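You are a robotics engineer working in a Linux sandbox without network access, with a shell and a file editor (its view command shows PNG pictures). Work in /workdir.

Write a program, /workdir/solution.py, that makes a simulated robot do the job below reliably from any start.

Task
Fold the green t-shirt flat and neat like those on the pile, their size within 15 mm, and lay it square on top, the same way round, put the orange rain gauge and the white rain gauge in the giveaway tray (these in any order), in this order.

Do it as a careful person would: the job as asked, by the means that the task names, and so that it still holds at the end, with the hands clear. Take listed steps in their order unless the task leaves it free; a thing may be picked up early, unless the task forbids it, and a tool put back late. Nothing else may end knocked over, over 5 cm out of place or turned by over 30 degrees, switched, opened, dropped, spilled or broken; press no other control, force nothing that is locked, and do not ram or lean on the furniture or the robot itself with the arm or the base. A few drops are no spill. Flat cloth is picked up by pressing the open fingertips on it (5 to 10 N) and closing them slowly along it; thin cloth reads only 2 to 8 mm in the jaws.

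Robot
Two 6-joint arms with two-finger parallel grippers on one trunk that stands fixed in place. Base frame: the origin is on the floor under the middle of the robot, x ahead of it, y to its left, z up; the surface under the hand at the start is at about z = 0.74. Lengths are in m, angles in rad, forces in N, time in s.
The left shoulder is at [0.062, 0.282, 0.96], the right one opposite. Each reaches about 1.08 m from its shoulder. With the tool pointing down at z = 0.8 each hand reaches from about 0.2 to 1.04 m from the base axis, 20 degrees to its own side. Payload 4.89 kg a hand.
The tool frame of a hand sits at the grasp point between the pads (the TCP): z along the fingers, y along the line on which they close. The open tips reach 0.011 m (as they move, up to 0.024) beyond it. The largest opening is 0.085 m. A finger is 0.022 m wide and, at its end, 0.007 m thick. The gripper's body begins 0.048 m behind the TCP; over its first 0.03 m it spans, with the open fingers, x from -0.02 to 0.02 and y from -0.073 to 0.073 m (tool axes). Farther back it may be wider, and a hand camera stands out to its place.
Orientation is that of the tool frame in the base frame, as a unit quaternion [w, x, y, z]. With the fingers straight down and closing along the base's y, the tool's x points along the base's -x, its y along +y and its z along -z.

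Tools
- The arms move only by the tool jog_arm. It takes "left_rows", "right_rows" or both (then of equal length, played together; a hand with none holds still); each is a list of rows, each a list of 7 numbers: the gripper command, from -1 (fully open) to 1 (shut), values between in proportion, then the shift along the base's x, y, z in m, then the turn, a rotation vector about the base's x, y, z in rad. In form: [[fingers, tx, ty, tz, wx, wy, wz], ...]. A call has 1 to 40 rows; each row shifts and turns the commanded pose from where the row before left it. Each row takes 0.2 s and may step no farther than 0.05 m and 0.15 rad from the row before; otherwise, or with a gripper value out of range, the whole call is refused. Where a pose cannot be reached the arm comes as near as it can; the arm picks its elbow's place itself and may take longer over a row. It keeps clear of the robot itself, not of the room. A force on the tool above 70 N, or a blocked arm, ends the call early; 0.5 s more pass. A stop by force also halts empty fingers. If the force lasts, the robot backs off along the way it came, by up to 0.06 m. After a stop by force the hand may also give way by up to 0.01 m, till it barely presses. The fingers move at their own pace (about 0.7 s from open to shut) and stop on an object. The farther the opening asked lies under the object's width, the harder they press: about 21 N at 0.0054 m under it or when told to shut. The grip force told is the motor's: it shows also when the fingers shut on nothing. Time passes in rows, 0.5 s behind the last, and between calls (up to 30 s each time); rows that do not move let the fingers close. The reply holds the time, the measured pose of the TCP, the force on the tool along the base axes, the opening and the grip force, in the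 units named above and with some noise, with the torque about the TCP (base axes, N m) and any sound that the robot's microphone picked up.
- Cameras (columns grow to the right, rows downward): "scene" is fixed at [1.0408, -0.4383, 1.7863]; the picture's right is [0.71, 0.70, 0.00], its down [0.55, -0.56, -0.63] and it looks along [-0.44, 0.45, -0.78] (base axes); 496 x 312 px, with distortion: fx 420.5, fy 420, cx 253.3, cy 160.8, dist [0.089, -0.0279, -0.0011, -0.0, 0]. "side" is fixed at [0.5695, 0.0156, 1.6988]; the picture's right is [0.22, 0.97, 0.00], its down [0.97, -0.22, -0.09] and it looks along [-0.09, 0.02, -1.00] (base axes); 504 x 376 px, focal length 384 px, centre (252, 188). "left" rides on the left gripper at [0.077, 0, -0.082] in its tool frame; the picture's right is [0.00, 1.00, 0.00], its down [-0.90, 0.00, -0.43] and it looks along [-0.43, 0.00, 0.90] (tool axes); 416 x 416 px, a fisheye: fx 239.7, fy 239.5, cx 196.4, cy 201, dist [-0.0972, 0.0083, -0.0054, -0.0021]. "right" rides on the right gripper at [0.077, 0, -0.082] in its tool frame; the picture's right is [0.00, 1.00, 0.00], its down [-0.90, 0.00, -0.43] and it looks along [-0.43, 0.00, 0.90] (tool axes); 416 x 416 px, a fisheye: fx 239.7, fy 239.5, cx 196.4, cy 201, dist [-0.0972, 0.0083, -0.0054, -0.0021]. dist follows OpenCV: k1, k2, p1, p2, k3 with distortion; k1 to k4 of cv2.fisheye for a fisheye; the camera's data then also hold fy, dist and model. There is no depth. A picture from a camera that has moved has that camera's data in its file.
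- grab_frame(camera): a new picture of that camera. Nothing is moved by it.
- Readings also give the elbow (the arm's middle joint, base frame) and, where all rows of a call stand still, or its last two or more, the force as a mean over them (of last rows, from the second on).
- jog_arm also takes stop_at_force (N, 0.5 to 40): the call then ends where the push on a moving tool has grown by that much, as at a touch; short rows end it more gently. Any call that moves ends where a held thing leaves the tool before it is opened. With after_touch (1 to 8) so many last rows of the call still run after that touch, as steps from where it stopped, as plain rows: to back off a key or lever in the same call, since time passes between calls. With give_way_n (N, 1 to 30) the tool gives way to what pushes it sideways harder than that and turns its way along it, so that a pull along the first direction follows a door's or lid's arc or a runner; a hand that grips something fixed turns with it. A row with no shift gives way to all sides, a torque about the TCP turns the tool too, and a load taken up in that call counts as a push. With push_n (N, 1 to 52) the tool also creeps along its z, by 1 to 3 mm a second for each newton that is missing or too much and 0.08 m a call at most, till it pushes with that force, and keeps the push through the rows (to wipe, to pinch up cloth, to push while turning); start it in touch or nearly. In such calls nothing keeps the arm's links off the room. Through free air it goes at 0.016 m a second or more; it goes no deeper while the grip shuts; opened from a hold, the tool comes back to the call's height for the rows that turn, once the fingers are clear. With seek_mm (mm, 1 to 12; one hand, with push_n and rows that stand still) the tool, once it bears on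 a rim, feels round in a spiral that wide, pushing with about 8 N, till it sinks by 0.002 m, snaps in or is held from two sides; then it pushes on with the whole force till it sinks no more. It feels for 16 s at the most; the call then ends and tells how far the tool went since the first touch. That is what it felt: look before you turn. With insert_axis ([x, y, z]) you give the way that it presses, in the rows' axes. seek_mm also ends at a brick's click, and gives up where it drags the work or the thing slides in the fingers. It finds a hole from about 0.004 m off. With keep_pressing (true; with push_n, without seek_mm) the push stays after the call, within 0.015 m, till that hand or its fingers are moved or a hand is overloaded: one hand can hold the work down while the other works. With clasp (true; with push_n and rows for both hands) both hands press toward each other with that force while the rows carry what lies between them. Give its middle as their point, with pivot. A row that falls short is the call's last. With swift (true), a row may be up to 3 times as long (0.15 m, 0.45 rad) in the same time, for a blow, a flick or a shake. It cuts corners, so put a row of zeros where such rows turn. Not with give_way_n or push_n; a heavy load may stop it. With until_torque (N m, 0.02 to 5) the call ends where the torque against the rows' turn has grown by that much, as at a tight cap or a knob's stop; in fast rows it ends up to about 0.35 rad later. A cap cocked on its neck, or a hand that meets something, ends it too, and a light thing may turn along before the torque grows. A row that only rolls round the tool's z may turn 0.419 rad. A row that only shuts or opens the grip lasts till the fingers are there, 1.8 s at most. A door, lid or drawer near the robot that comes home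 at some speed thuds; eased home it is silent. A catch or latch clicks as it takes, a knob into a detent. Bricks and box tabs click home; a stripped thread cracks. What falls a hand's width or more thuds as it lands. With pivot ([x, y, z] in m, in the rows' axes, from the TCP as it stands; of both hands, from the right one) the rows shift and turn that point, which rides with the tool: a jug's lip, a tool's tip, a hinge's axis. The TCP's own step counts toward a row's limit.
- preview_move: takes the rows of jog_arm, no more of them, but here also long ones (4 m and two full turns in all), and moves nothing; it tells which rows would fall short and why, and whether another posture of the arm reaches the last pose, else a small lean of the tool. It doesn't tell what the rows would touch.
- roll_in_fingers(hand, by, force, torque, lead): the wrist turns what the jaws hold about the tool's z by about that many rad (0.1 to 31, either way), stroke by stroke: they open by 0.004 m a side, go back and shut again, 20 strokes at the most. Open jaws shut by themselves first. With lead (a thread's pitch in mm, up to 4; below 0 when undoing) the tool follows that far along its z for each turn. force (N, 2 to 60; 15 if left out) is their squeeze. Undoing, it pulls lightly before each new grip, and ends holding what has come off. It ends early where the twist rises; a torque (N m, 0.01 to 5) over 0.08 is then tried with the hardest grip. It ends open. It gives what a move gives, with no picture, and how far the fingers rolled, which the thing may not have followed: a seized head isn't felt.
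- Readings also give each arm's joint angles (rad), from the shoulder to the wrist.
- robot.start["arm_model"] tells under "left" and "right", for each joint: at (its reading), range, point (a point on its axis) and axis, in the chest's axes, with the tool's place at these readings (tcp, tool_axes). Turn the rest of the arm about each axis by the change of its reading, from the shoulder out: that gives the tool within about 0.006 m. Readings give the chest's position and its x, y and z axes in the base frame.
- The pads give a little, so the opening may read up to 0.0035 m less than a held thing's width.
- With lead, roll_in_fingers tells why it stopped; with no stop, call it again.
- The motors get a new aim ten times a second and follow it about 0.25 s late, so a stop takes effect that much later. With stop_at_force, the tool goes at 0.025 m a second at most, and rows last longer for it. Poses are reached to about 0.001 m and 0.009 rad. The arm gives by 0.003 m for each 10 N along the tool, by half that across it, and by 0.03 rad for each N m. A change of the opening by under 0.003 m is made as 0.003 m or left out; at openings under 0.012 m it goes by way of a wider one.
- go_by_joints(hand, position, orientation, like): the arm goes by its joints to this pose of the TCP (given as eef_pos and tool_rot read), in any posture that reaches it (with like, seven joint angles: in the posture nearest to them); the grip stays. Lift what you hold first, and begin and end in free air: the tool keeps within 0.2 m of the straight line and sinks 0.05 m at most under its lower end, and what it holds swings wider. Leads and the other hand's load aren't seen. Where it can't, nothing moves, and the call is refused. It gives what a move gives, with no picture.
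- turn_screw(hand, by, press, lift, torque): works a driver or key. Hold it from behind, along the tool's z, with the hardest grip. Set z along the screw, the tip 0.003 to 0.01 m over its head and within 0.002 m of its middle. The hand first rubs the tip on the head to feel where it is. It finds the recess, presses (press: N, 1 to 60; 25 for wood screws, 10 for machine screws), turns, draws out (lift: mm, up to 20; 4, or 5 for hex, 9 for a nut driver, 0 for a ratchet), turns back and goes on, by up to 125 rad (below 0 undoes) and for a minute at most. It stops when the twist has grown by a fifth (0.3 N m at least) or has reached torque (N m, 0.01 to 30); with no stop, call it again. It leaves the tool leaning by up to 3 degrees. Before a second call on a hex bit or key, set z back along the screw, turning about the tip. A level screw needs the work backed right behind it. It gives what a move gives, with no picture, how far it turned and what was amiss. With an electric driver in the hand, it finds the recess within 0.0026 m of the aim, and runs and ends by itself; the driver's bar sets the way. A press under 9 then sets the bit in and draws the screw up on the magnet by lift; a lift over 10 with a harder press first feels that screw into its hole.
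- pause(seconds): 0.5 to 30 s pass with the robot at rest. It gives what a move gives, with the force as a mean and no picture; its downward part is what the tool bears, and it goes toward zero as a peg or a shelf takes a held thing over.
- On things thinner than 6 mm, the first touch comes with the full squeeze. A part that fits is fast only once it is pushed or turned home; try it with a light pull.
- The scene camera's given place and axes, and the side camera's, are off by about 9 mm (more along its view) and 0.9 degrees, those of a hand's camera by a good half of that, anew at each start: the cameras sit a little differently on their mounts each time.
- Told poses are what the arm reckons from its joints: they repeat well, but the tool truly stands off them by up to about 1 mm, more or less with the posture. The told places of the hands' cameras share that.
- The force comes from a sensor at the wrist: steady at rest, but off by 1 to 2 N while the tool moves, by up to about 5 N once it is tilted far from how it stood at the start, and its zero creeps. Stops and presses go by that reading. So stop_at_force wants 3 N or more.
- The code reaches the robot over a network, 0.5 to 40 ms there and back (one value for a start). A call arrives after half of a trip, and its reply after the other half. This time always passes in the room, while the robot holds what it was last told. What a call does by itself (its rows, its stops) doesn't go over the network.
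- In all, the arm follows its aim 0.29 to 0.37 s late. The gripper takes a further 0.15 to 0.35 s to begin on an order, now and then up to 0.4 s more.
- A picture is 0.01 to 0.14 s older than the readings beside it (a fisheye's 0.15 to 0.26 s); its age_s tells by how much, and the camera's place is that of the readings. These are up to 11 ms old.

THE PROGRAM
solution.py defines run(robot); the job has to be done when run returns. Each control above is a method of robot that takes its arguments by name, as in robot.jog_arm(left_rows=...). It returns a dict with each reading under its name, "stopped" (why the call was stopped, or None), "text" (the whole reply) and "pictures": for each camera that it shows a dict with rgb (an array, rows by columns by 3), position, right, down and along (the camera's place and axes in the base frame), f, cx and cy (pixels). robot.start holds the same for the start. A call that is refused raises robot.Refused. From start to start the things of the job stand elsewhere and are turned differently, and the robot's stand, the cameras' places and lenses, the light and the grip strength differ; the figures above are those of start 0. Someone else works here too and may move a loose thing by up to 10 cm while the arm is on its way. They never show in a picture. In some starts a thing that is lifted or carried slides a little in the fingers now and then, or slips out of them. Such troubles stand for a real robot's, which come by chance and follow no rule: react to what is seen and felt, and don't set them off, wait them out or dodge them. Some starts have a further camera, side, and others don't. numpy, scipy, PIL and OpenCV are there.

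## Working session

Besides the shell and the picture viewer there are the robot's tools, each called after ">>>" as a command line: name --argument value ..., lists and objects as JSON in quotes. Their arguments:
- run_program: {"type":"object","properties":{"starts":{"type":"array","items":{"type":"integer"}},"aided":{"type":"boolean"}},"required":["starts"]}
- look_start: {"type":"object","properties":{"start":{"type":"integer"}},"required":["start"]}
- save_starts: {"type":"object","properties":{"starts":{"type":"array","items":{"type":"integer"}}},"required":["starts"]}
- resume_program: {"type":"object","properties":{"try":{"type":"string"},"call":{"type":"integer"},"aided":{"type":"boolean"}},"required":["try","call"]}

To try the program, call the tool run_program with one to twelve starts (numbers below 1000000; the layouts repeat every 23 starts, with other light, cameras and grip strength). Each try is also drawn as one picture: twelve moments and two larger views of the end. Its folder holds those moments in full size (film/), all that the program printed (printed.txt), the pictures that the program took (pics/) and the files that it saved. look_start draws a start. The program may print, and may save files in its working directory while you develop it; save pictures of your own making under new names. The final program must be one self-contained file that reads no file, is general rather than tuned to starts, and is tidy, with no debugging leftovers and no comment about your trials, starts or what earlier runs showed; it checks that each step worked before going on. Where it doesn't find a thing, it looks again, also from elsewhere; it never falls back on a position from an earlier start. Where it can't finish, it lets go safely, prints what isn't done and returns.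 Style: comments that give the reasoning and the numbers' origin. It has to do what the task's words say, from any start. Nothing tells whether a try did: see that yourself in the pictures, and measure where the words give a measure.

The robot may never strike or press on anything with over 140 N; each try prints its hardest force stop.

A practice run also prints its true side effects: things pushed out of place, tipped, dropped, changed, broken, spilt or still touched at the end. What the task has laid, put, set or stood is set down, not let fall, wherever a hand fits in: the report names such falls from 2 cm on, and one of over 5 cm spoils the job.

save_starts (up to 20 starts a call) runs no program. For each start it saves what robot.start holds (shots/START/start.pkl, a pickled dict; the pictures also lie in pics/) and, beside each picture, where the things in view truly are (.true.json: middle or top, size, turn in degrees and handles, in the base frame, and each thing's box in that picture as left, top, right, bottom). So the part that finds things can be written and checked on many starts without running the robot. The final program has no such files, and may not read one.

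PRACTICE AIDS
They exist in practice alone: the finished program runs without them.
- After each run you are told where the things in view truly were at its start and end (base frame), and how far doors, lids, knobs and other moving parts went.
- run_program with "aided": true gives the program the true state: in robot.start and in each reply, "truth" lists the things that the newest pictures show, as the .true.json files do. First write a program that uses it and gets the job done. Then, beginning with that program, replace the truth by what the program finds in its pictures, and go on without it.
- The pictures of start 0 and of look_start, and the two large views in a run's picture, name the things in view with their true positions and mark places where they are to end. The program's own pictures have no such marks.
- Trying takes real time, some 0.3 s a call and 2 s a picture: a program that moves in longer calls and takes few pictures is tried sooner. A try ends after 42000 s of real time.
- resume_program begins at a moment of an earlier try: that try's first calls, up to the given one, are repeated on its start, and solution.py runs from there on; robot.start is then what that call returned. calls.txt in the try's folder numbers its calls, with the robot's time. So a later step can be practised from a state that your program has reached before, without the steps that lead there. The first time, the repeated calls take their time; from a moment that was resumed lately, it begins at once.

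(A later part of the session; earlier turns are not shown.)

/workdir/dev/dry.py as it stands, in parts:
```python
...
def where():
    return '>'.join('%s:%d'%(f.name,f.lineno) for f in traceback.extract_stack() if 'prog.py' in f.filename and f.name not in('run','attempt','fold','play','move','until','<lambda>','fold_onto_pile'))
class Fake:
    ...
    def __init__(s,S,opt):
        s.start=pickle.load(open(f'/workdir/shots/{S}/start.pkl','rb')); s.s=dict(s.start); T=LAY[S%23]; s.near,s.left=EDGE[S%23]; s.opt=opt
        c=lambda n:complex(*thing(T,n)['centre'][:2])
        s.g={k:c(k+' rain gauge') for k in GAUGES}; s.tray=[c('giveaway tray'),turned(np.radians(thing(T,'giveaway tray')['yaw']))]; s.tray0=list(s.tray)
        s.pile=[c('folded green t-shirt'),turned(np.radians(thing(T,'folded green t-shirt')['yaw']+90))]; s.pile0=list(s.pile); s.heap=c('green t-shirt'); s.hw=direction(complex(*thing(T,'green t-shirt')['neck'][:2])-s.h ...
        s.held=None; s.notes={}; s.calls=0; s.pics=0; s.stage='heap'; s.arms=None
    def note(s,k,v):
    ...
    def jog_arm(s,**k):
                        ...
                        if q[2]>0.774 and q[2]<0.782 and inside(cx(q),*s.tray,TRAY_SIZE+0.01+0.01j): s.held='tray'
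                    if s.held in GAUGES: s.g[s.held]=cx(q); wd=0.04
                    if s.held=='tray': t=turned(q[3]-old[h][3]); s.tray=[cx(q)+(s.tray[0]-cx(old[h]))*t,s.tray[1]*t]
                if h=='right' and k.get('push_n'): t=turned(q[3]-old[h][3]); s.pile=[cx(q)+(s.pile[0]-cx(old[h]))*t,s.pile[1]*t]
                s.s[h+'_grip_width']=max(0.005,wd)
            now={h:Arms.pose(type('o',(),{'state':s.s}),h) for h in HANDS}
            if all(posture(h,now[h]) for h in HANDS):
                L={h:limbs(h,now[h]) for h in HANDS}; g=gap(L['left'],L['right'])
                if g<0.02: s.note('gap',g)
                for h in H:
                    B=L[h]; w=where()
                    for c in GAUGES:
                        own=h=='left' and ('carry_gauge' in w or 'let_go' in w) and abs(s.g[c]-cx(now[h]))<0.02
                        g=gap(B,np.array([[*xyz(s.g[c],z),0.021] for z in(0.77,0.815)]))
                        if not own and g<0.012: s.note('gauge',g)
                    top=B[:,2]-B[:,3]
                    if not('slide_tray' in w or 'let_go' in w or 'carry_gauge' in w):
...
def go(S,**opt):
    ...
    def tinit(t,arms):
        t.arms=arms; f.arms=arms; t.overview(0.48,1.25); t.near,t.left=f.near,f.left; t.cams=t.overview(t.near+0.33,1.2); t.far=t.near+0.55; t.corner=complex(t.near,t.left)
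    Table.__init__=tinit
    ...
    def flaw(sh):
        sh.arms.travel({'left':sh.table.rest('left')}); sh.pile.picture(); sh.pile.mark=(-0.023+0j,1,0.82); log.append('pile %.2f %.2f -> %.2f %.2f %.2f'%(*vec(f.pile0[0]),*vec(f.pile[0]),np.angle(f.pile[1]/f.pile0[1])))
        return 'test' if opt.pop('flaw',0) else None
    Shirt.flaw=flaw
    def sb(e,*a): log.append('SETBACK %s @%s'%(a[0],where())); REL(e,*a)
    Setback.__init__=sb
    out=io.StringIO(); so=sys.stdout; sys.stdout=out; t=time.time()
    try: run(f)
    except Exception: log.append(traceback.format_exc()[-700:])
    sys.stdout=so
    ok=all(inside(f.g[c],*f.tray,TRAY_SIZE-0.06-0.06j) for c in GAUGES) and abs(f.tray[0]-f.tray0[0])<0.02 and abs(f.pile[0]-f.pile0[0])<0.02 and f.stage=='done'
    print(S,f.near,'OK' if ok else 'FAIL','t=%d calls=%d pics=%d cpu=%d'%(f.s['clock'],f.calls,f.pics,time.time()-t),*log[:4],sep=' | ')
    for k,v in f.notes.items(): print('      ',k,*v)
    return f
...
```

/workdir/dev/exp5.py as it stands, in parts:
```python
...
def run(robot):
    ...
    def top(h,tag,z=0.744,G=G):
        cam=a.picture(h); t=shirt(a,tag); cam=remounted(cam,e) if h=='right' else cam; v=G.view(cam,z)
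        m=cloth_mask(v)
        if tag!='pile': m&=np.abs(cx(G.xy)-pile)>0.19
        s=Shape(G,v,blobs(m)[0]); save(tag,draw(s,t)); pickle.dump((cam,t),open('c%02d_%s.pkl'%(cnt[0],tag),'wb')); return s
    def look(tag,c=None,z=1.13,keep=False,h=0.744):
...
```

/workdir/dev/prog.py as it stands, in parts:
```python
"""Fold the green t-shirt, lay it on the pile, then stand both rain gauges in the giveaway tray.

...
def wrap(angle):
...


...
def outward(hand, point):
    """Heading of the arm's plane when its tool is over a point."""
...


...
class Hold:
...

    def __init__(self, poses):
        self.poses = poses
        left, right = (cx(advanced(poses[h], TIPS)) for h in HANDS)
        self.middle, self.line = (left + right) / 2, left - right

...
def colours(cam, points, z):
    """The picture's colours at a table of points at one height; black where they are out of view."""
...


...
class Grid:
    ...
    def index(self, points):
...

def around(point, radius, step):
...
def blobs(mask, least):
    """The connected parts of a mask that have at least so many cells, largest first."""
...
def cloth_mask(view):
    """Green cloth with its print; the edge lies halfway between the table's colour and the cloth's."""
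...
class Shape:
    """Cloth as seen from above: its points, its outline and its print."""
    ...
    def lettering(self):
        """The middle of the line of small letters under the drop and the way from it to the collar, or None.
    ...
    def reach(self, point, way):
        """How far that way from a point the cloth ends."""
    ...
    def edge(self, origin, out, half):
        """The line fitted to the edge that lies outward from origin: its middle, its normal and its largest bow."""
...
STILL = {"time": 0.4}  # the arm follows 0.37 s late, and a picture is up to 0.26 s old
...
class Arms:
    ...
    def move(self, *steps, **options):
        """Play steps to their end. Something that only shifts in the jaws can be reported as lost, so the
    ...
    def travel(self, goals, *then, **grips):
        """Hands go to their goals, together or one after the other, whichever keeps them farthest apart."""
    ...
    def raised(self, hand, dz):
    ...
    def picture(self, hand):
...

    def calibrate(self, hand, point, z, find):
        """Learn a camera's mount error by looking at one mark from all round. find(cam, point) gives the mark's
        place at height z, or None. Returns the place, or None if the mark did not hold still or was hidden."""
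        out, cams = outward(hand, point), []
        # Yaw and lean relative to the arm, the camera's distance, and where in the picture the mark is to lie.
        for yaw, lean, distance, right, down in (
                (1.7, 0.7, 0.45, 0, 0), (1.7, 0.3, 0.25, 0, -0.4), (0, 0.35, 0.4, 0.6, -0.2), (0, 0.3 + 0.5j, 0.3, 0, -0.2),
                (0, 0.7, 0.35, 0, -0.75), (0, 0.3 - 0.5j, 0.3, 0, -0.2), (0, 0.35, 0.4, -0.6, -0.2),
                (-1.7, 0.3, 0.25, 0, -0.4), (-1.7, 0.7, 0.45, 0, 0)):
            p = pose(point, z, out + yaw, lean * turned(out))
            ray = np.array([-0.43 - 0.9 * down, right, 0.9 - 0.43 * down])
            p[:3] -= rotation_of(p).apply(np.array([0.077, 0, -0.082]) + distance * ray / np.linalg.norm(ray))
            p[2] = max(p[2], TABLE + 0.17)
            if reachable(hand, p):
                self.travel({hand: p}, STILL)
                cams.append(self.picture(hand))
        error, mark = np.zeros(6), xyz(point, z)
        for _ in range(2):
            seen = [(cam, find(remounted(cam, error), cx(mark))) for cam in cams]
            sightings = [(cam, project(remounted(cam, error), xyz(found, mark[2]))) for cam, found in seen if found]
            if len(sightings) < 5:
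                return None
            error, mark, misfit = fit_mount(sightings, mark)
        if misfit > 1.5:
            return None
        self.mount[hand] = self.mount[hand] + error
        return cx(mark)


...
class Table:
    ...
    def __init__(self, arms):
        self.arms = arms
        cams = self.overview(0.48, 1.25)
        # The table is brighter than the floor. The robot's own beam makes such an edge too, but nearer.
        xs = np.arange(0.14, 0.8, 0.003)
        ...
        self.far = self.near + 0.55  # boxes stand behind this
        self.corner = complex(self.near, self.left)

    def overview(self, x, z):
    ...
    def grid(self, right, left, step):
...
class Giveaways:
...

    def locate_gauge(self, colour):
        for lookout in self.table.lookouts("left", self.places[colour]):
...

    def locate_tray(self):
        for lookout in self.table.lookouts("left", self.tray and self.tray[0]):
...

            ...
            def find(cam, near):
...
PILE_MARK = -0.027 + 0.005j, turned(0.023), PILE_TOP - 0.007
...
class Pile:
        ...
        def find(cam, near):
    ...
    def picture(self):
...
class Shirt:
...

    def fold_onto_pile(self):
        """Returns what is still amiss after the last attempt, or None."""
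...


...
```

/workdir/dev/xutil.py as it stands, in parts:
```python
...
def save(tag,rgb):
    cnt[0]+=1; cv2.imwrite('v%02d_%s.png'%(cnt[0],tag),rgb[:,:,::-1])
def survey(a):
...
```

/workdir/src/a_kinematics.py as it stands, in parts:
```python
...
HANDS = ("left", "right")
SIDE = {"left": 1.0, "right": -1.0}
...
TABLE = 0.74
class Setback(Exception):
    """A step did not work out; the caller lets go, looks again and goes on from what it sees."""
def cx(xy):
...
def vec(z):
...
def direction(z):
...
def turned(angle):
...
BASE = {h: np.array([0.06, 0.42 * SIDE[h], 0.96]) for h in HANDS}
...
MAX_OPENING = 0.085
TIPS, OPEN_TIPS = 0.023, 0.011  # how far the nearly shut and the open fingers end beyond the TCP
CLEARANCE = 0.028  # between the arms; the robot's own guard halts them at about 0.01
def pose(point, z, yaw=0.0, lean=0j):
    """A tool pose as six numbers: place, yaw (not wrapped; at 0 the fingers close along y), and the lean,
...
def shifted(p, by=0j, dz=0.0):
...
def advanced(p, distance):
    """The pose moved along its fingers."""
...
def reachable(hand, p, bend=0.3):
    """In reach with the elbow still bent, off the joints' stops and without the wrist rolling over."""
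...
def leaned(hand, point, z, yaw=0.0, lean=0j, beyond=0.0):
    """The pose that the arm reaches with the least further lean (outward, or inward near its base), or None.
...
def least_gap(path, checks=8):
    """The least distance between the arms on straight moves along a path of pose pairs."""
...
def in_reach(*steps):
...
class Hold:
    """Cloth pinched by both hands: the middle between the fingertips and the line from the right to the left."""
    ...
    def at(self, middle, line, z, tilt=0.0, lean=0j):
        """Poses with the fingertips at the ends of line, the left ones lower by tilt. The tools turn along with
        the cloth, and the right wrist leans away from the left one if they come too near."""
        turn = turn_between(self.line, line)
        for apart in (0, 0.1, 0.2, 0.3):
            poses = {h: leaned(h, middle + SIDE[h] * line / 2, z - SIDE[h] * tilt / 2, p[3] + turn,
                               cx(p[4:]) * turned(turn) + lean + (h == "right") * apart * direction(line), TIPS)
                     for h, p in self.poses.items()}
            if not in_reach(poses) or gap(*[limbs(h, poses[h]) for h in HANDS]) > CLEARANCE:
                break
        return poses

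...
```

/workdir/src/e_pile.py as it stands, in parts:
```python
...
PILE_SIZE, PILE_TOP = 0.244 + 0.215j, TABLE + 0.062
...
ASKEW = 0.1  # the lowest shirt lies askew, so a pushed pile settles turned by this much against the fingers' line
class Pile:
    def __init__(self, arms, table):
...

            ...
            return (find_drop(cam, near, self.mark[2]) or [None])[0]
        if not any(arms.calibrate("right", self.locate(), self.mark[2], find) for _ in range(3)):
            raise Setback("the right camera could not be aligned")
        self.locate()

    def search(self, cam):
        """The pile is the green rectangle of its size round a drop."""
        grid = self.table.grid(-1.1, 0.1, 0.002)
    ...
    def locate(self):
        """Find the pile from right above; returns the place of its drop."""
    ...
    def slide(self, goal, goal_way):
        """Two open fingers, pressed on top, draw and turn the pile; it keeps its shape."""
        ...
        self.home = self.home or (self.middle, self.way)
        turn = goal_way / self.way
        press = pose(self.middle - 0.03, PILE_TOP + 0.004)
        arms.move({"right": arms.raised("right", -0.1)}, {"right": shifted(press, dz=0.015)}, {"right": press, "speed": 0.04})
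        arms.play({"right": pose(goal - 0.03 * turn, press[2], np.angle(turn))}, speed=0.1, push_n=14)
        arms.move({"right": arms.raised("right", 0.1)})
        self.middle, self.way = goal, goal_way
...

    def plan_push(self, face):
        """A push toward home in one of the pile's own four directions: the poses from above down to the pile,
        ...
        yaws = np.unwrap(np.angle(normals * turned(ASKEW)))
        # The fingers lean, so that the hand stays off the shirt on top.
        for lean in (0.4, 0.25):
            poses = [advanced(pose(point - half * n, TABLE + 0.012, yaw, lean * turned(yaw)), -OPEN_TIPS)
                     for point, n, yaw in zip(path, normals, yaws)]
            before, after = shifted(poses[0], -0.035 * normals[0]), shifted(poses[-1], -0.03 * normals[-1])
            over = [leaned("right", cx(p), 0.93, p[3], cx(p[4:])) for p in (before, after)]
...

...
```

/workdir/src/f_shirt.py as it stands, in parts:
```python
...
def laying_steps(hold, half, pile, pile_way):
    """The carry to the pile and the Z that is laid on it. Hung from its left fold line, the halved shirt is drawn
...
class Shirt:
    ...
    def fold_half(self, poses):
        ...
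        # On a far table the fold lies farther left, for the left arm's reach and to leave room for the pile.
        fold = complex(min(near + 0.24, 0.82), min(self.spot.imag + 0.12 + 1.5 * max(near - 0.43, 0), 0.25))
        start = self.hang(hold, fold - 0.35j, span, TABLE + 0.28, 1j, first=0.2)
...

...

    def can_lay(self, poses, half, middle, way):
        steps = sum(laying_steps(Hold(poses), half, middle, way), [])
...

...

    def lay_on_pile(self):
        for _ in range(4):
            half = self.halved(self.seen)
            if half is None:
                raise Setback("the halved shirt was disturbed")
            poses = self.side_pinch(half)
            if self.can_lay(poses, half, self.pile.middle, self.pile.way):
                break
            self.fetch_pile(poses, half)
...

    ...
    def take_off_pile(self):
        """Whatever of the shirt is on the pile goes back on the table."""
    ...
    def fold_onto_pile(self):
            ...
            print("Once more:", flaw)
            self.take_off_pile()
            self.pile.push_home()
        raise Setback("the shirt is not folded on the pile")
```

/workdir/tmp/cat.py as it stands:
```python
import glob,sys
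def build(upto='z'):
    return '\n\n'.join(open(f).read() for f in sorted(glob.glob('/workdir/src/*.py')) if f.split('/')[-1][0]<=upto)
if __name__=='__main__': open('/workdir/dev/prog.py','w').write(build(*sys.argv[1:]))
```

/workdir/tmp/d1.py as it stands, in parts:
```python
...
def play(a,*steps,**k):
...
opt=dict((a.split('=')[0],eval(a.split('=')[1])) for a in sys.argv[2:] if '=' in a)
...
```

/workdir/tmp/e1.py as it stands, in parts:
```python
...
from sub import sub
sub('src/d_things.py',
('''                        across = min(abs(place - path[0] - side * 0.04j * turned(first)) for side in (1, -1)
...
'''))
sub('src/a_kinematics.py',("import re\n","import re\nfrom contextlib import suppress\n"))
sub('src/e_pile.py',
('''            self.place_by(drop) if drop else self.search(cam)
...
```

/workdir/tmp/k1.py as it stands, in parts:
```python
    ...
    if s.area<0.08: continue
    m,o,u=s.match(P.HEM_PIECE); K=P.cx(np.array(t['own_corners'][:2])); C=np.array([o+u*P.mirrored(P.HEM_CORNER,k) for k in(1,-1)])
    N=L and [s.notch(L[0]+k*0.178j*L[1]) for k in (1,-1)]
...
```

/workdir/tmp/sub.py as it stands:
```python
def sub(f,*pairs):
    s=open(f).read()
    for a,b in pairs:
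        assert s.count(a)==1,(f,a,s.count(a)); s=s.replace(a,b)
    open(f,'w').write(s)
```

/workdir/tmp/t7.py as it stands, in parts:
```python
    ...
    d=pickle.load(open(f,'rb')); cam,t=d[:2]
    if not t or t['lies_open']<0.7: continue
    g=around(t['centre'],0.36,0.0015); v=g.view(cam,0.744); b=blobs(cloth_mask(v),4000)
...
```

```bash
cd /workdir; python - <<'EOF'
import sys; sys.path.insert(0,'tmp')
from sub import sub
sub('src/a_kinematics.py',
('''        the cloth, and the right wrist leans away from the left one if they come too near."""''','''        the cloth, and each wrist leans out to its own side if the arms come too near."""'''),
('''        for apart in (0, 0.1, 0.2, 0.3):''','''        for apart in (0, 0.08, 0.16, 0.24, 0.32):'''),
('''lean + (h == "right") * apart * direction(line), TIPS)''','''lean - 1j * SIDE[h] * apart, TIPS)'''),
('''for h in HANDS]) > CLEARANCE:
                break''','''for h in HANDS]) > CLEARANCE + 0.005:
                break'''))
s=open('src/f_shirt.py').read()
a=s.index('    def can_lay('); b=s.index('    def lay_on_pile(')
s=s[:a]+'''    def can_lay(self, poses, half, middle, way, clearance):
        steps = sum(laying_steps(Hold(poses), half, middle, way), [])
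        return in_reach(*steps) and least_gap(steps, 2) > clearance

    def fetch_pile(self, poses, half):
        """Slide the pile to where both hands reach all over it: not far, and best along an arc by which it can be
        pushed back."""
        home, home_way = self.pile.home or (self.pile.middle, self.pile.way)
        goals = []
        for x in np.arange(max(self.table.near + 0.14, 0.46), self.table.near + 0.42, 0.02):
            for y in np.arange(home.imag, self.seen.line.imag.min() - 0.145, 0.02):
                chord = complex(x, y) - home
                arc = 2 * np.angle(chord / (1j * home_way))
                for way in turned(np.arange(-0.5, 0.15, 0.1)):
                    turn = np.angle(way / home_way)
                    # The left hand has to get to the right of the pile's near end.
                    stretch = abs(complex(x, y) - way * (0.11 + 0.2j) - cx(BASE["left"]))
                    if stretch < 1.08 and abs(turn) < min(abs(chord) / 0.45 + 0.1, 0.8):
                        goals.append((abs(chord) + 0.5 * abs(chord.real) + 0.3 * abs(chord) * abs(turn - arc)
                                      + 0.1 * abs(turn) + 3 * max(stretch - 1.02, 0), complex(x, y), way))
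        for _, goal, way in sorted(goals, key=lambda goal: goal[0]):
            # The pile stays about a centimetre behind the fingers.
            if all(self.can_lay(poses, half, goal - short, way, CLEARANCE) for short in (0.02j, 0)):
                self.pile.slide(goal, way)
                return
        raise Setback("there is no place at which both hands reach the pile")

'''+s[b:]
open('src/f_shirt.py','w').write(s)
sub('src/f_shirt.py',
("self.pile.middle, self.pile.way):\n                break","self.pile.middle, self.pile.way, CLEARANCE - 0.005):\n                break"),
("min(self.spot.imag + 0.12 + 1.5 * max(near - 0.43, 0), 0.25))","min(self.spot.imag + 0.12 + 1.5 * max(near - 0.43, 0), 0.25,\n                                                   self.table.left - 0.26))"))
sub('src/e_pile.py',
('''        # The fingers lean, so that the hand stays off the shirt on top.
        for lean in (0.4, 0.25):
            poses = [advanced(pose(point - half * n, TABLE + 0.012, yaw, lean * turned(yaw)), -OPEN_TIPS)
                     for point, n, yaw in zip(path, normals, yaws)]
''','''        # The fingers lean, so that the hand stays off the shirt on top. Far out they also cant, one above the other.
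        for lean, cant in ((0.4, 0), (0.3, 0), (0.3, 0.15), (0.3, -0.15), (0.3, 0.3), (0.3, -0.3), (0.3, 0.42), (0.3, -0.42)):
            poses = [advanced(pose(point - half * n, TABLE + 0.012 + 0.046 * abs(cant), yaw, (lean + 1j * cant) * turned(yaw)),
                              -OPEN_TIPS) for point, n, yaw in zip(path, normals, yaws)]
'''))
sub('dev/dry.py',("if g<0.02: s.note('gap',g)","if g<0.025: s.note('gap',g)"),("log.append('pile %.2f %.2f -> %.2f %.2f %.2f'%(*vec(f.pile0[0]),*vec(f.pile[0]),np.angle(f.pile[1]/f.pile0[1])))","log.append('pile %.2f %.2f %.2f -> %.2f %.2f %.2f'%(*vec(f.pile0[0]),np.angle(f.pile0[1]),*vec(f.pile[0]),np.angle(f.pile[1])))"),
("*log[:4],sep","'end %.3f %.2f'%(abs(f.pile[0]-f.pile0[0]),np.angle(f.pile[1]/f.pile0[1])),*log[:4],sep"))
EOF
python tmp/cat.py; timeout 570 python dev/dry.py 2>&1 | cut -c1-250
```

```text
0 | 0.4 | OK | t=212 calls=128 pics=64 cpu=2 | end 0.006 0.00 | pile 0.65 -0.53 0.40 -> 0.64 -0.31 -0.10
1 | 0.3 | OK | t=212 calls=128 pics=64 cpu=2 | end 0.001 0.00 | pile 0.51 -0.61 -0.07 -> 0.52 -0.43 -0.50
2 | 0.55 | OK | t=223 calls=129 pics=65 cpu=2 | end 0.000 0.00 | pile 0.86 -0.69 -0.47 -> 0.83 -0.29 -0.50
3 | 0.4 | OK | t=216 calls=129 pics=65 cpu=2 | end 0.010 0.00 | pile 0.64 -0.70 0.45 -> 0.62 -0.36 -0.30
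4 | 0.4 | OK | t=221 calls=133 pics=66 cpu=2 | end 0.000 -0.00 | pile 0.69 -0.65 -0.33 -> 0.70 -0.37 -0.50
5 | 0.6 | FAIL | t=209 calls=125 pics=64 cpu=2 | end 0.266 -0.12 | pile 0.93 -0.56 -0.05 -> 0.90 -0.24 -0.50 | SETBACK the pile is not back in its place @push_home:1014
6 | 0.25 | OK | t=208 calls=124 pics=63 cpu=1 | end 0.001 -0.06 | pile 0.48 -0.56 -0.12 -> 0.52 -0.44 -0.50
7 | 0.3 | OK | t=224 calls=133 pics=66 cpu=2 | end 0.000 0.00 | pile 0.60 -0.58 -0.35 -> 0.60 -0.42 -0.50
8 | 0.2 | OK | t=216 calls=129 pics=65 cpu=2 | end 0.008 -0.00 | pile 0.47 -0.72 0.40 -> 0.46 -0.42 -0.30
       gauge -0.001 set_aside:864>slide_tray:844
9 | 0.35 | OK | t=216 calls=129 pics=65 cpu=2 | end 0.004 -0.00 | pile 0.57 -0.65 0.28 -> 0.57 -0.37 -0.30
10 | 0.2 | OK | t=206 calls=122 pics=61 cpu=2 | end 0.000 -0.07 | pile 0.47 -0.32 0.37 -> 0.46 -0.23 0.10
11 | 0.4 | OK | t=213 calls=129 pics=65 cpu=2 | end 0.001 0.00 | pile 0.68 -0.50 0.37 -> 0.66 -0.30 -0.10
12 | 0.45 | OK | t=219 calls=130 pics=66 cpu=2 | end 0.002 0.00 | pile 0.63 -0.78 0.00 -> 0.63 -0.40 -0.50
13 | 0.4 | OK | t=205 calls=124 pics=63 cpu=1 | end 0.008 0.00 | pile 0.65 -0.49 -0.26 -> 0.66 -0.39 -0.50
14 | 0.25 | OK | t=214 calls=128 pics=64 cpu=2 | end 0.003 -0.00 | pile 0.50 -0.65 0.38 -> 0.48 -0.39 -0.20
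15 | 0.4 | OK | t=216 calls=129 pics=65 cpu=2 | end 0.000 -0.03 | pile 0.68 -0.47 0.49 -> 0.64 -0.29 -0.00
16 | 0.25 | OK | t=206 calls=123 pics=62 cpu=1 | end 0.014 -0.00 | pile 0.54 -0.50 -0.38 -> 0.54 -0.44 -0.50
17 | 0.25 | OK | t=224 calls=133 pics=66 cpu=2 | end 0.006 0.00 | pile 0.57 -0.77 -0.19 -> 0.56 -0.43 -0.50
18 | 0.25 | OK | t=213 calls=127 pics=63 cpu=1 | end 0.003 0.00 | pile 0.44 -0.55 0.14 -> 0.46 -0.39 -0.20
19 | 0.65 | OK | t=222 calls=129 pics=65 cpu=2 | end 0.003 0.00 | pile 0.93 -0.69 0.33 -> 0.89 -0.19 -0.30
       table 0.002 halve:1292>fold_half:1261>drag_down:1140
20 | 0.6 | FAIL | t=223 calls=131 pics=64 cpu=2 | end 0.110 -0.19 | pile 0.93 -0.37 -0.12 -> 0.92 -0.23 -0.50 | SETBACK the pile is not back in its place @push_home:1014
21 | 0.35 | OK | t=215 calls=128 pics=64 cpu=2 | end 0.000 0.00 | pile 0.54 -0.67 0.14 -> 0.55 -0.41 -0.40
22 | 0.55 | OK | t=222 calls=129 pics=65 cpu=2 | end 0.006 -0.00 | pile 0.80 -0.72 -0.33 -> 0.79 -0.32 -0.50
       unreach -1.0 lay_on_pile:1356>release:1106
```

```bash
cd /workdir; python - <<'EOF'
import sys; sys.path.insert(0,'tmp')
from sub import sub
s=open('src/e_pile.py').read()
a=s.index('    def plan_push(')
s=s[:a]+'''    def plan_push(self, middle, way, face):
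        """A push toward home in one of the pile's own four directions: the poses from above down to the pile,
        along the arc, and back up, and where the pile then lies. None if that way is no use or out of reach."""
        home, home_way = self.home
        error, twist = (home - middle) / way / face, np.angle(home_way / way)
        length = abs(error) if abs(np.angle(error)) < 0.6 else error.real
        if length < 0.01:
            return None
        # A long push stops short, so that a second one can correct it.
        length -= 0.05 * (length > 0.15)
        # Two fingers 0.09 apart steer the pile round no tighter bend than 0.4 m, and 0.2 rad sideways.
        turn = np.clip(twist, -length / 0.4, length / 0.4)
        drift = np.clip(np.angle(error) - turn / 2, -0.2, 0.2)
        count = int(np.ceil(length / 0.03))
        normals = way * face * turned(turn * np.arange(count + 1) / count)
        path = middle + np.r_[0, np.cumsum(normals[1:] + normals[:-1]) / 2 * turned(drift) * length / count]
        half = (PILE_SIZE.imag if face.imag else PILE_SIZE.real) / 2 + self.slack[face]
        yaws = np.unwrap(np.angle(normals * turned(ASKEW)))
        # The fingers lean, so that the hand stays off the shirt on top. Far out they also cant, one above the other.
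        for lean in (0.4, 0.3, 0.3 + 0.15j, 0.3 - 0.15j, 0.3 + 0.3j, 0.3 - 0.3j):
            poses = [advanced(pose(point - half * n, TABLE + 0.012 + 0.046 * abs(lean.imag), yaw, lean * turned(yaw)),
                              -OPEN_TIPS) for point, n, yaw in zip(path, normals, yaws)]
            before, after = shifted(poses[0], -0.035 * normals[0]), shifted(poses[-1], -0.03 * normals[-1])
            if all(reachable("right", p) for p in (before, *poses, after)):
                over = [leaned("right", cx(p), 0.93, p[3], cx(p[4:])) for p in (before, after)]
                steps = [{"right": p} for p in (over[0], before, *poses, after, over[1])]
                if in_reach(*steps):
                    return face, steps, path[-1], normals[-1] / face
        return None

    def next_push(self, middle, way):
        error = (self.home[0] - middle) / way
        faces = sorted(self.slack, key=lambda face: -(error / face).real) if abs(error) > 0.016 else []
        return next(filter(None, (self.plan_push(middle, way, face) for face in faces)), None)

    def can_return(self, middle, way):
        for _ in range(4):
            middle, way = (self.next_push(middle, way) or (middle, way))[-2:]
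        return abs(self.home[0] - middle) < 0.02 and abs(np.angle(self.home[1] / way)) < 0.2

    def push_home(self):
        """With the shirt on top the pile is pushed from the side, low down, by two open fingers."""
        if self.home is None:
            return
        self.locate()
        for _ in range(7):
            push = self.next_push(self.middle, self.way)
            if push is None:
                break
            face, steps, goal, _ = push
            self.arms.travel(*steps[:2])
            self.arms.play({**steps[2], "speed": 0.08}, *steps[3:-2], speed=0.15)
            self.arms.play(*steps[-2:])
            self.middle, self.way = push[-2:]
            self.locate()
            self.slack[face] = np.clip(self.slack[face] + ((self.middle - goal) / self.way / face).real, -0.015, 0.02)
        if abs(self.home[0] - self.middle) > 0.04 or abs(np.angle(self.home[1] / self.way)) > 0.45:
            raise Setback("the pile is not back in its place")
'''
open('src/e_pile.py','w').write(s)
sub('src/e_pile.py',
('''        self.locate()
        self.home = self.home or (self.middle, self.way)
        turn = goal_way / self.way
        press = pose(self.middle - 0.03, PILE_TOP + 0.004)
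        arms.move({"right": arms.raised("right", -0.1)}, {"right": shifted(press, dz=0.015)}, {"right": press, "speed": 0.04})
''','''        turn = goal_way / self.way
        press = pose(self.middle - 0.03, PILE_TOP + 0.004)
        arms.travel({"right": leaned("right", cx(press), 0.92)}, {"right": shifted(press, dz=0.015)},
                    {"right": press, "speed": 0.04}, right_grip=MAX_OPENING)
'''))
sub('src/f_shirt.py',
('''        home, home_way = self.pile.home or (self.pile.middle, self.pile.way)
''','''        home, home_way = self.pile.home = self.pile.home or (self.pile.middle, self.pile.way)
'''),
("np.arange(-0.5, 0.15, 0.1)","np.arange(-0.4, 0.15, 0.1)"),
('''            if all(self.can_lay(poses, half, goal - short, way, CLEARANCE) for short in (0.02j, 0)):
''','''            if self.pile.can_return(goal, way) and all(self.can_lay(poses, half, goal - short, way, CLEARANCE)
                                                       for short in (0.02j, 0)):
'''),
('''    def lay_on_pile(self):
        for _ in range(4):
''','''    def lay_on_pile(self):
        self.pile.locate()
        for _ in range(4):
'''),
('''            self.take_off_pile()
            self.pile.push_home()
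''','''            self.take_off_pile()
            self.pile.push_home()
'''))
sub('src/a_kinematics.py',
('''        for apart in (0, 0.08, 0.16, 0.24, 0.32):
''','''        leans = {h: cx(p[4:]) * turned(turn) + lean for h, p in self.poses.items()}
        # Leaning by over 0.75 near the table would bring the hand's camera down on it.
        leans = {h: lean * 0.75 / max(abs(lean), 0.75) for h, lean in leans.items()}
        for apart in (0, 0.08, 0.16, 0.24, 0.32):
'''),
("cx(p[4:]) * turned(turn) + lean - 1j * SIDE[h] * apart, TIPS)","leans[h] - 1j * SIDE[h] * apart, TIPS)"))
EOF
python tmp/cat.py; timeout 570 python dev/dry.py 2>&1 | cut -c1-250; python tmp/d1.py set_aside:86 8 2>&1 | grep -A6 "slide_tray:844" | cut -c1-150 | head -8
```

```text
0 | 0.4 | OK | t=212 calls=128 pics=64 cpu=1 | end 0.006 0.00 | pile 0.65 -0.53 0.40 -> 0.64 -0.31 -0.10
1 | 0.3 | OK | t=212 calls=128 pics=64 cpu=1 | end 0.000 -0.00 | pile 0.51 -0.61 -0.07 -> 0.52 -0.41 -0.40
2 | 0.55 | OK | t=222 calls=129 pics=65 cpu=2 | end 0.000 0.00 | pile 0.86 -0.69 -0.47 -> 0.85 -0.25 -0.40
3 | 0.4 | OK | t=216 calls=129 pics=65 cpu=2 | end 0.010 0.00 | pile 0.64 -0.70 0.45 -> 0.62 -0.36 -0.30
4 | 0.4 | OK | t=221 calls=133 pics=66 cpu=2 | end 0.002 -0.00 | pile 0.69 -0.65 -0.33 -> 0.68 -0.35 -0.40
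5 | 0.6 | OK | t=224 calls=133 pics=66 cpu=2 | end 0.000 0.00 | pile 0.93 -0.56 -0.05 -> 0.86 -0.24 -0.40
6 | 0.25 | OK | t=207 calls=124 pics=63 cpu=1 | end 0.010 0.00 | pile 0.48 -0.56 -0.12 -> 0.48 -0.44 -0.40
7 | 0.3 | OK | t=217 calls=129 pics=65 cpu=1 | end 0.010 0.00 | pile 0.60 -0.58 -0.35 -> 0.62 -0.38 -0.40
8 | 0.2 | OK | t=215 calls=129 pics=65 cpu=2 | end 0.008 0.00 | pile 0.47 -0.72 0.40 -> 0.46 -0.42 -0.30
       gauge -0.001 set_aside:867>slide_tray:847
9 | 0.35 | OK | t=216 calls=129 pics=65 cpu=1 | end 0.004 -0.00 | pile 0.57 -0.65 0.28 -> 0.57 -0.37 -0.30
10 | 0.2 | OK | t=206 calls=122 pics=61 cpu=1 | end 0.000 -0.07 | pile 0.47 -0.32 0.37 -> 0.46 -0.23 0.10
11 | 0.4 | OK | t=212 calls=129 pics=65 cpu=1 | end 0.001 0.00 | pile 0.68 -0.50 0.37 -> 0.66 -0.30 -0.10
12 | 0.45 | OK | t=217 calls=130 pics=66 cpu=1 | end 0.000 0.00 | pile 0.63 -0.78 0.00 -> 0.63 -0.38 -0.40
13 | 0.4 | OK | t=211 calls=128 pics=64 cpu=1 | end 0.001 0.00 | pile 0.65 -0.49 -0.26 -> 0.64 -0.37 -0.40
14 | 0.25 | OK | t=214 calls=128 pics=64 cpu=1 | end 0.003 -0.00 | pile 0.50 -0.65 0.38 -> 0.48 -0.39 -0.20
15 | 0.4 | OK | t=216 calls=129 pics=65 cpu=2 | end 0.000 -0.03 | pile 0.68 -0.47 0.49 -> 0.64 -0.29 -0.00
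16 | 0.25 | OK | t=206 calls=123 pics=62 cpu=1 | end 0.015 -0.00 | pile 0.54 -0.50 -0.38 -> 0.54 -0.42 -0.40
17 | 0.25 | OK | t=218 calls=129 pics=65 cpu=1 | end 0.003 0.00 | pile 0.57 -0.77 -0.19 -> 0.60 -0.39 -0.40
18 | 0.25 | OK | t=212 calls=127 pics=63 cpu=1 | end 0.003 0.00 | pile 0.44 -0.55 0.14 -> 0.46 -0.39 -0.20
19 | 0.65 | OK | t=221 calls=129 pics=65 cpu=2 | end 0.001 0.00 | pile 0.93 -0.69 0.33 -> 0.87 -0.21 -0.30
20 | 0.6 | OK | t=230 calls=135 pics=65 cpu=2 | end 0.005 0.00 | pile 0.93 -0.37 -0.12 -> 0.86 -0.25 -0.40
21 | 0.35 | OK | t=215 calls=128 pics=64 cpu=1 | end 0.000 0.00 | pile 0.54 -0.67 0.14 -> 0.55 -0.41 -0.40
22 | 0.55 | OK | t=228 calls=133 pics=66 cpu=2 | end 0.002 -0.00 | pile 0.80 -0.72 -0.33 -> 0.81 -0.28 -0.40
set_aside:867>slide_tray:844>touches:586
    [0.58 0.22 0.78 1.55 0.   0.  ] [ 0.5  -0.45  1.04  0.   -0.    0.  ] 0.541
set_aside:867>slide_tray:847
    [ 0.58  0.22  0.78  1.55  0.   -0.  ] [ 0.5  -0.45  1.04  0.   -0.    0.  ] 0.554
    [0.41 0.34 0.78 1.57 0.   0.  ] [ 0.5  -0.45  1.04  0.   -0.    0.  ] 0.565
    [0.36 0.43 0.78 1.57 0.   0.  ] [ 0.5  -0.45  1.04  0.   -0.    0.  ] 0.677
    [0.36 0.43 0.78 1.57 0.   0.  ] [ 0.5  -0.45  1.04  0.   -0.    0.  ] 0.734
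```

```bash
cd /workdir; python - <<'EOF'
import sys; sys.path.insert(0,'tmp')
from sub import sub
sub('src/d_things.py',
('''        self.corner = complex(self.near, self.left)
''','''        # Things are set aside from this corner on; nearer than 0.25 they would be under the left arm's base.
        self.corner = complex(max(self.near, 0.25), self.left)
'''))
sub('dev/dry.py',("t.corner=complex(t.near,t.left)","t.corner=complex(max(t.near,0.25),t.left)"))
EOF
python tmp/cat.py; mkdir -p old/x; for f in base cloth cloth_planA dbg exp3 exp4 exp5 fake hook plan res rig see sol017 spot xutil; do rm dev/$f.py; done
cat > dev/hook.py <<'EOF'
"""Development wrapper: logs what the program does and sees, beside the truth."""
import sys,os,pickle,traceback,time
import numpy as np, cv2
import prog as P
from prog import *
np.set_printoptions(precision=3,suppress=True,linewidth=220)
G=type('G',(),dict(truth=[],n=0,calls=0,arms=None,opt={},cam=None))
def start_no(): return int(os.getcwd().split('start')[-1].split('_')[0])
def thing(name):
    t=[t for t in G.truth if t['name']==name and 'centre' in t]
    return max(t,key=lambda t:t['centre'][2]) if t else None
def where():
    return '>'.join(f.name for f in traceback.extract_stack() if 'prog.py' in f.filename and f.name not in('run','attempt','fold','play','move','until','<lambda>','<genexpr>','fold_onto_pile'))
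def save(tag,rgb):
    G.n+=1; cv2.imwrite('v%02d_%s.png'%(G.n,tag),np.clip(rgb,0,255).astype('u1')[:,:,::-1])
def c(z): return None if z is None else '%.3f%+.3fj'%(z.real,z.imag)
class Robot:
    def __init__(s,r): s.r=r; s.start=r.start; s.Refused=r.Refused; G.truth=r.start.get('truth',[])
    def jog_arm(s,**k):
        t=time.time(); r=s.r.jog_arm(**k); G.calls+=1
        print('  jog#%d t=%.1f'%(G.calls,r['clock']),where(),'L',np.array(r['left_eef_pos']),'%.4f'%r['left_grip_width'],'R',np.array(r['right_eef_pos']),'%.4f'%r['right_grip_width'],'F %.0f %.0f'%(np.linalg.norm(r['left_wrist_force']),np.linalg.norm(r['right_wrist_force'])),('STOP '+r['stopped'][:150]) if r['stopped'] else '', 'SOUND '+r['text'][r['text'].find('sound')-20:][:80].replace('\n',' ') if 'sound' in r['text'] else '')
        return r
    def grab_frame(s,camera):
        r=s.r.grab_frame(camera=camera); G.calls+=1; G.truth=r.get('truth',[]); return r
def wrap_(cls,name):
    def deco(f):
        o=getattr(cls,name); setattr(cls,name,lambda s,*a,**k:f(o,s,*a,**k))
    return deco
def draw(s,t):
    v=np.clip(s.view,0,255).astype('u1').copy(); px=lambda z:tuple(int(k) for k in s.grid.index(z)[::-1])
    for z in s.line[::4]: v[px(z)[::-1]]=(255,255,0)
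    m=s.lettering()
    if m: cv2.line(v,px(m[0]),px(m[0]+0.12*m[1]),(255,0,255),1)
    if t and 'own_corners' in t:
        for q,n in zip(t['own_corners']+[t['neck']],'ABDCN'): q=px(complex(*q[:2])); cv2.putText(v,n,q,0,0.45,(255,0,0),1); cv2.circle(v,q,2,(255,0,0),-1)
    return v,px
def shirt_truth(tag):
    t=thing('green t-shirt')
    if t: print('SHIRT',tag,'open',t.get('lies_open'),'own',t.get('own_corners'),'neck',t['neck'],'top',t['top_z'])
    return t
@wrap_(Arms,'picture')
def _(o,a,h): G.arms=a; G.cam=o(a,h); return G.cam
@wrap_(Arms,'calibrate')
def _(o,a,h,*x): r=o(a,h,*x); print('CAL',h,c(r),a.mount[h]*1000); return r
@wrap_(Table,'__init__')
def _(o,t,a): o(t,a); G.table=t; print('TABLE',t.near,t.left)
@wrap_(Setback,'__init__')
def _(o,e,*a): print('SETBACK',a,where()); o(e,*a)
@wrap_(Giveaways,'locate_gauge')
def _(o,g,col):
    try: r=o(g,col)
    except Setback: pickle.dump((G.cam,G.truth),open('g%03d.pkl'%G.calls,'wb')); raise
    t=thing(col+' rain gauge'); print('GAUGE',col,c(r),'err',t and c(r-complex(*t['centre'][:2])),t and t['tilt']); return r
@wrap_(Giveaways,'locate_tray')
def _(o,g):
    r=o(g); t=thing('giveaway tray'); print('TRAY',c(r[0]),'%.2f'%np.angle(r[1]),'err',t and (c(r[0]-complex(*t['centre'][:2])),'%.3f'%(np.angle((r[1]/turned(np.radians(t['yaw'])))**2)/2))); return r
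@wrap_(Pile,'locate')
def _(o,p):
    r=o(p); t=thing('folded green t-shirt'); print('PILE',c(p.middle),'%.3f'%np.angle(p.way),'err',t and (c(p.middle-complex(*t['centre'][:2])),'%.3f'%np.angle(p.way/turned(np.radians(t['yaw']+90)))),'home',p.home and (c(p.home[0]),'%.3f'%np.angle(p.home[1]))); return r
@wrap_(Pile,'slide')
def _(o,p,g,w): print('SLIDE to',c(g),'%.2f'%np.angle(w)); o(p,g,w)
@wrap_(Shirt,'shape')
def _(o,sh,cam):
    tag=where().replace('>look','').split('>')[-1] or 'first'; t=shirt_truth(tag); G.shirt=sh
    try: s=o(sh,cam)
    except Setback: save('none',colours(cam,sh.grid.points,TABLE)); raise
    save(tag,draw(s,t)[0]); pickle.dump((cam,t,sh.grid,(sh.pile.middle,sh.pile.way)),open('c%02d_%s.pkl'%(G.n,tag),'wb')); return s
@wrap_(Shirt,'halved')
def _(o,sh,s):
    r=o(sh,s); m=s.lettering()
    if m:
        fold,out,bow=s.edge(m[0],-m[1],0.11)
        if abs(fold-m[0])<0.1: print('HALF ok' if r else 'HALF no','below %.3f bow %.4f skew %.3f'%(abs(fold-m[0]),bow,np.angle(-out/m[1])),np.array([s.reach(fold+1j*out*a,-out) for a in(-0.1,-0.058,0.058,0.1)]))
    return r
@wrap_(Shirt,'look')
def _(o,sh,*a):
    if G.arms.state['clock']>G.opt.get('clock',1e9): raise TimeoutError
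    return o(sh,*a)
def oblique(a,mid,u,z=0.9,ks=(1,1j,-1j,-1)):
    V=[]; K=[]
    for k in ks:
        n=u*k; out=outward('right',mid); p=pose(mid-0.19*n,z,out+wrap(np.angle(n)-out),0.5*n)
        if reachable('right',p) and reachable('right',shifted(p,dz=0.1)):
            a.move({'right':a.raised('right',0.05)},{'right':shifted(p,dz=0.1)},{'right':p},STILL,speed=0.5,swift=True); K.append(a.picture('right')); V.append(K[-1]['rgb'][::-1,::-1][130:330,50:380])
    if V: save('oblique',np.vstack(V)); pickle.dump((K,mid,u),open('o%02d.pkl'%G.n,'wb'))
    a.move({'right':a.raised('right',0.12)})
def result(pile,tag):
    t=thing('green t-shirt'); p=thing('folded green t-shirt'); g=around(pile.middle,0.19,0.001); v=colours(G.cam,g.points,0.822)
    m,u=(complex(*p['centre'][:2]),turned(np.radians(p['yaw']+90))) if p else (pile.middle,pile.way)
    s=Shape(g,v,blobs(cloth_mask(v),1)[0]); v,px=draw(s,t)
    for q in m+u*np.array([-.122-.1075j,.122-.1075j,.122+.1075j,-.122+.1075j]): cv2.circle(v,px(q),2,(0,0,255),-1)
    if t and 'corners' in t:
        K=(cx(np.array(t['corners']))-m)/u; print('RESULT',tag,'corners',np.round(K,3),'sides',np.round(np.abs(K-np.roll(K,1)),3),'own',np.round((cx(np.array(t['own_corners']+[t['neck']]))-m)/u,3),'top',t['top_z'],'pile seen',bool(p))
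    L=(s.line-m)/u; k=s.lettering(); print('OUTLINE x %.3f %.3f y %.3f %.3f'%(L.real.min(),L.real.max(),L.imag.min(),L.imag.max()),'letters',k and (c((k[0]-m)/u),'%.3f'%np.angle(k[1]/u)),'mark',c(pile.mark[0]))
    save(tag,v); pickle.dump((G.cam,t,p,(pile.middle,pile.way)),open('c%02d_%s.pkl'%(G.n,tag),'wb'))
@wrap_(Shirt,'flaw')
def _(o,sh):
    r=o(sh); print('FLAW',r); result(sh.pile,'laid')
    if G.opt.get('oblique',1): oblique(sh.arms,sh.pile.middle,sh.pile.way)
    return r if G.opt.get('retry') else None
@wrap_(Pile,'push_home')
def _(o,p):
    try: o(p)
    finally:
        if p.mark is not PILE_MARK: result(p,'home')
def go(robot,f=None,**opt):
    G.opt=opt; sys.stdout=open('log.txt','w',buffering=1)
    try: (f or run)(Robot(robot))
    except Exception: print('CRASH',traceback.format_exc())
EOF
cat > solution.py <<'EOF'
import sys; sys.path.insert(0,'/workdir/dev')
import hook
def run(robot): hook.go(robot,clock=330)
EOF
python -c "import solution"; timeout 500 python dev/dry.py 8 10 14 2>&1 | cut -c1-250;  timeout 500 python dev/dry.py 0 2 5 8 19 hem=1 flaw=1 2>&1 | cut -c1-350
```

```text
8 | 0.2 | OK | t=212 calls=129 pics=65 cpu=2 | end 0.008 0.00 | pile 0.47 -0.72 0.40 -> 0.46 -0.42 -0.30
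10 | 0.2 | OK | t=206 calls=122 pics=61 cpu=1 | end 0.000 -0.07 | pile 0.47 -0.32 0.37 -> 0.46 -0.23 0.10
14 | 0.25 | OK | t=214 calls=128 pics=64 cpu=1 | end 0.003 -0.00 | pile 0.50 -0.65 0.38 -> 0.48 -0.39 -0.20
0 | 0.4 | OK | t=331 calls=180 pics=78 cpu=3 | end 0.006 0.00 | pile 0.65 -0.53 0.40 -> 0.64 -0.31 -0.10 | pile 0.65 -0.53 0.40 -> 0.64 -0.31 -0.10
2 | 0.55 | OK | t=344 calls=181 pics=79 cpu=3 | end 0.000 -0.00 | pile 0.86 -0.69 -0.47 -> 0.85 -0.25 -0.40 | pile 0.86 -0.69 -0.47 -> 0.85 -0.25 -0.40
       pile -0.075 take_off_pile:1399>pinch:1100>travel:595
5 | 0.6 | OK | t=351 calls=189 pics=81 cpu=3 | end 0.000 0.00 | pile 0.93 -0.56 -0.05 -> 0.86 -0.24 -0.40 | pile 0.93 -0.56 -0.05 -> 0.86 -0.24 -0.40
       gap 0.009 halve:1306>lay_by_hem:1231>hang:1144
       pile 0.005 take_off_pile:1399>pinch:1100>travel:595
8 | 0.2 | OK | t=331 calls=181 pics=79 cpu=3 | end 0.008 0.00 | pile 0.47 -0.72 0.40 -> 0.46 -0.42 -0.30 | pile 0.47 -0.72 0.40 -> 0.46 -0.42 -0.30
19 | 0.65 | OK | t=344 calls=182 pics=80 cpu=3 | end 0.001 0.00 | pile 0.93 -0.69 0.33 -> 0.87 -0.21 -0.30 | pile 0.93 -0.69 0.33 -> 0.87 -0.21 -0.30
       gap 0.003 halve:1306>lay_by_hem:1231>hang:1144
       pile -0.075 take_off_pile:1399>pinch:1100>travel:595
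```

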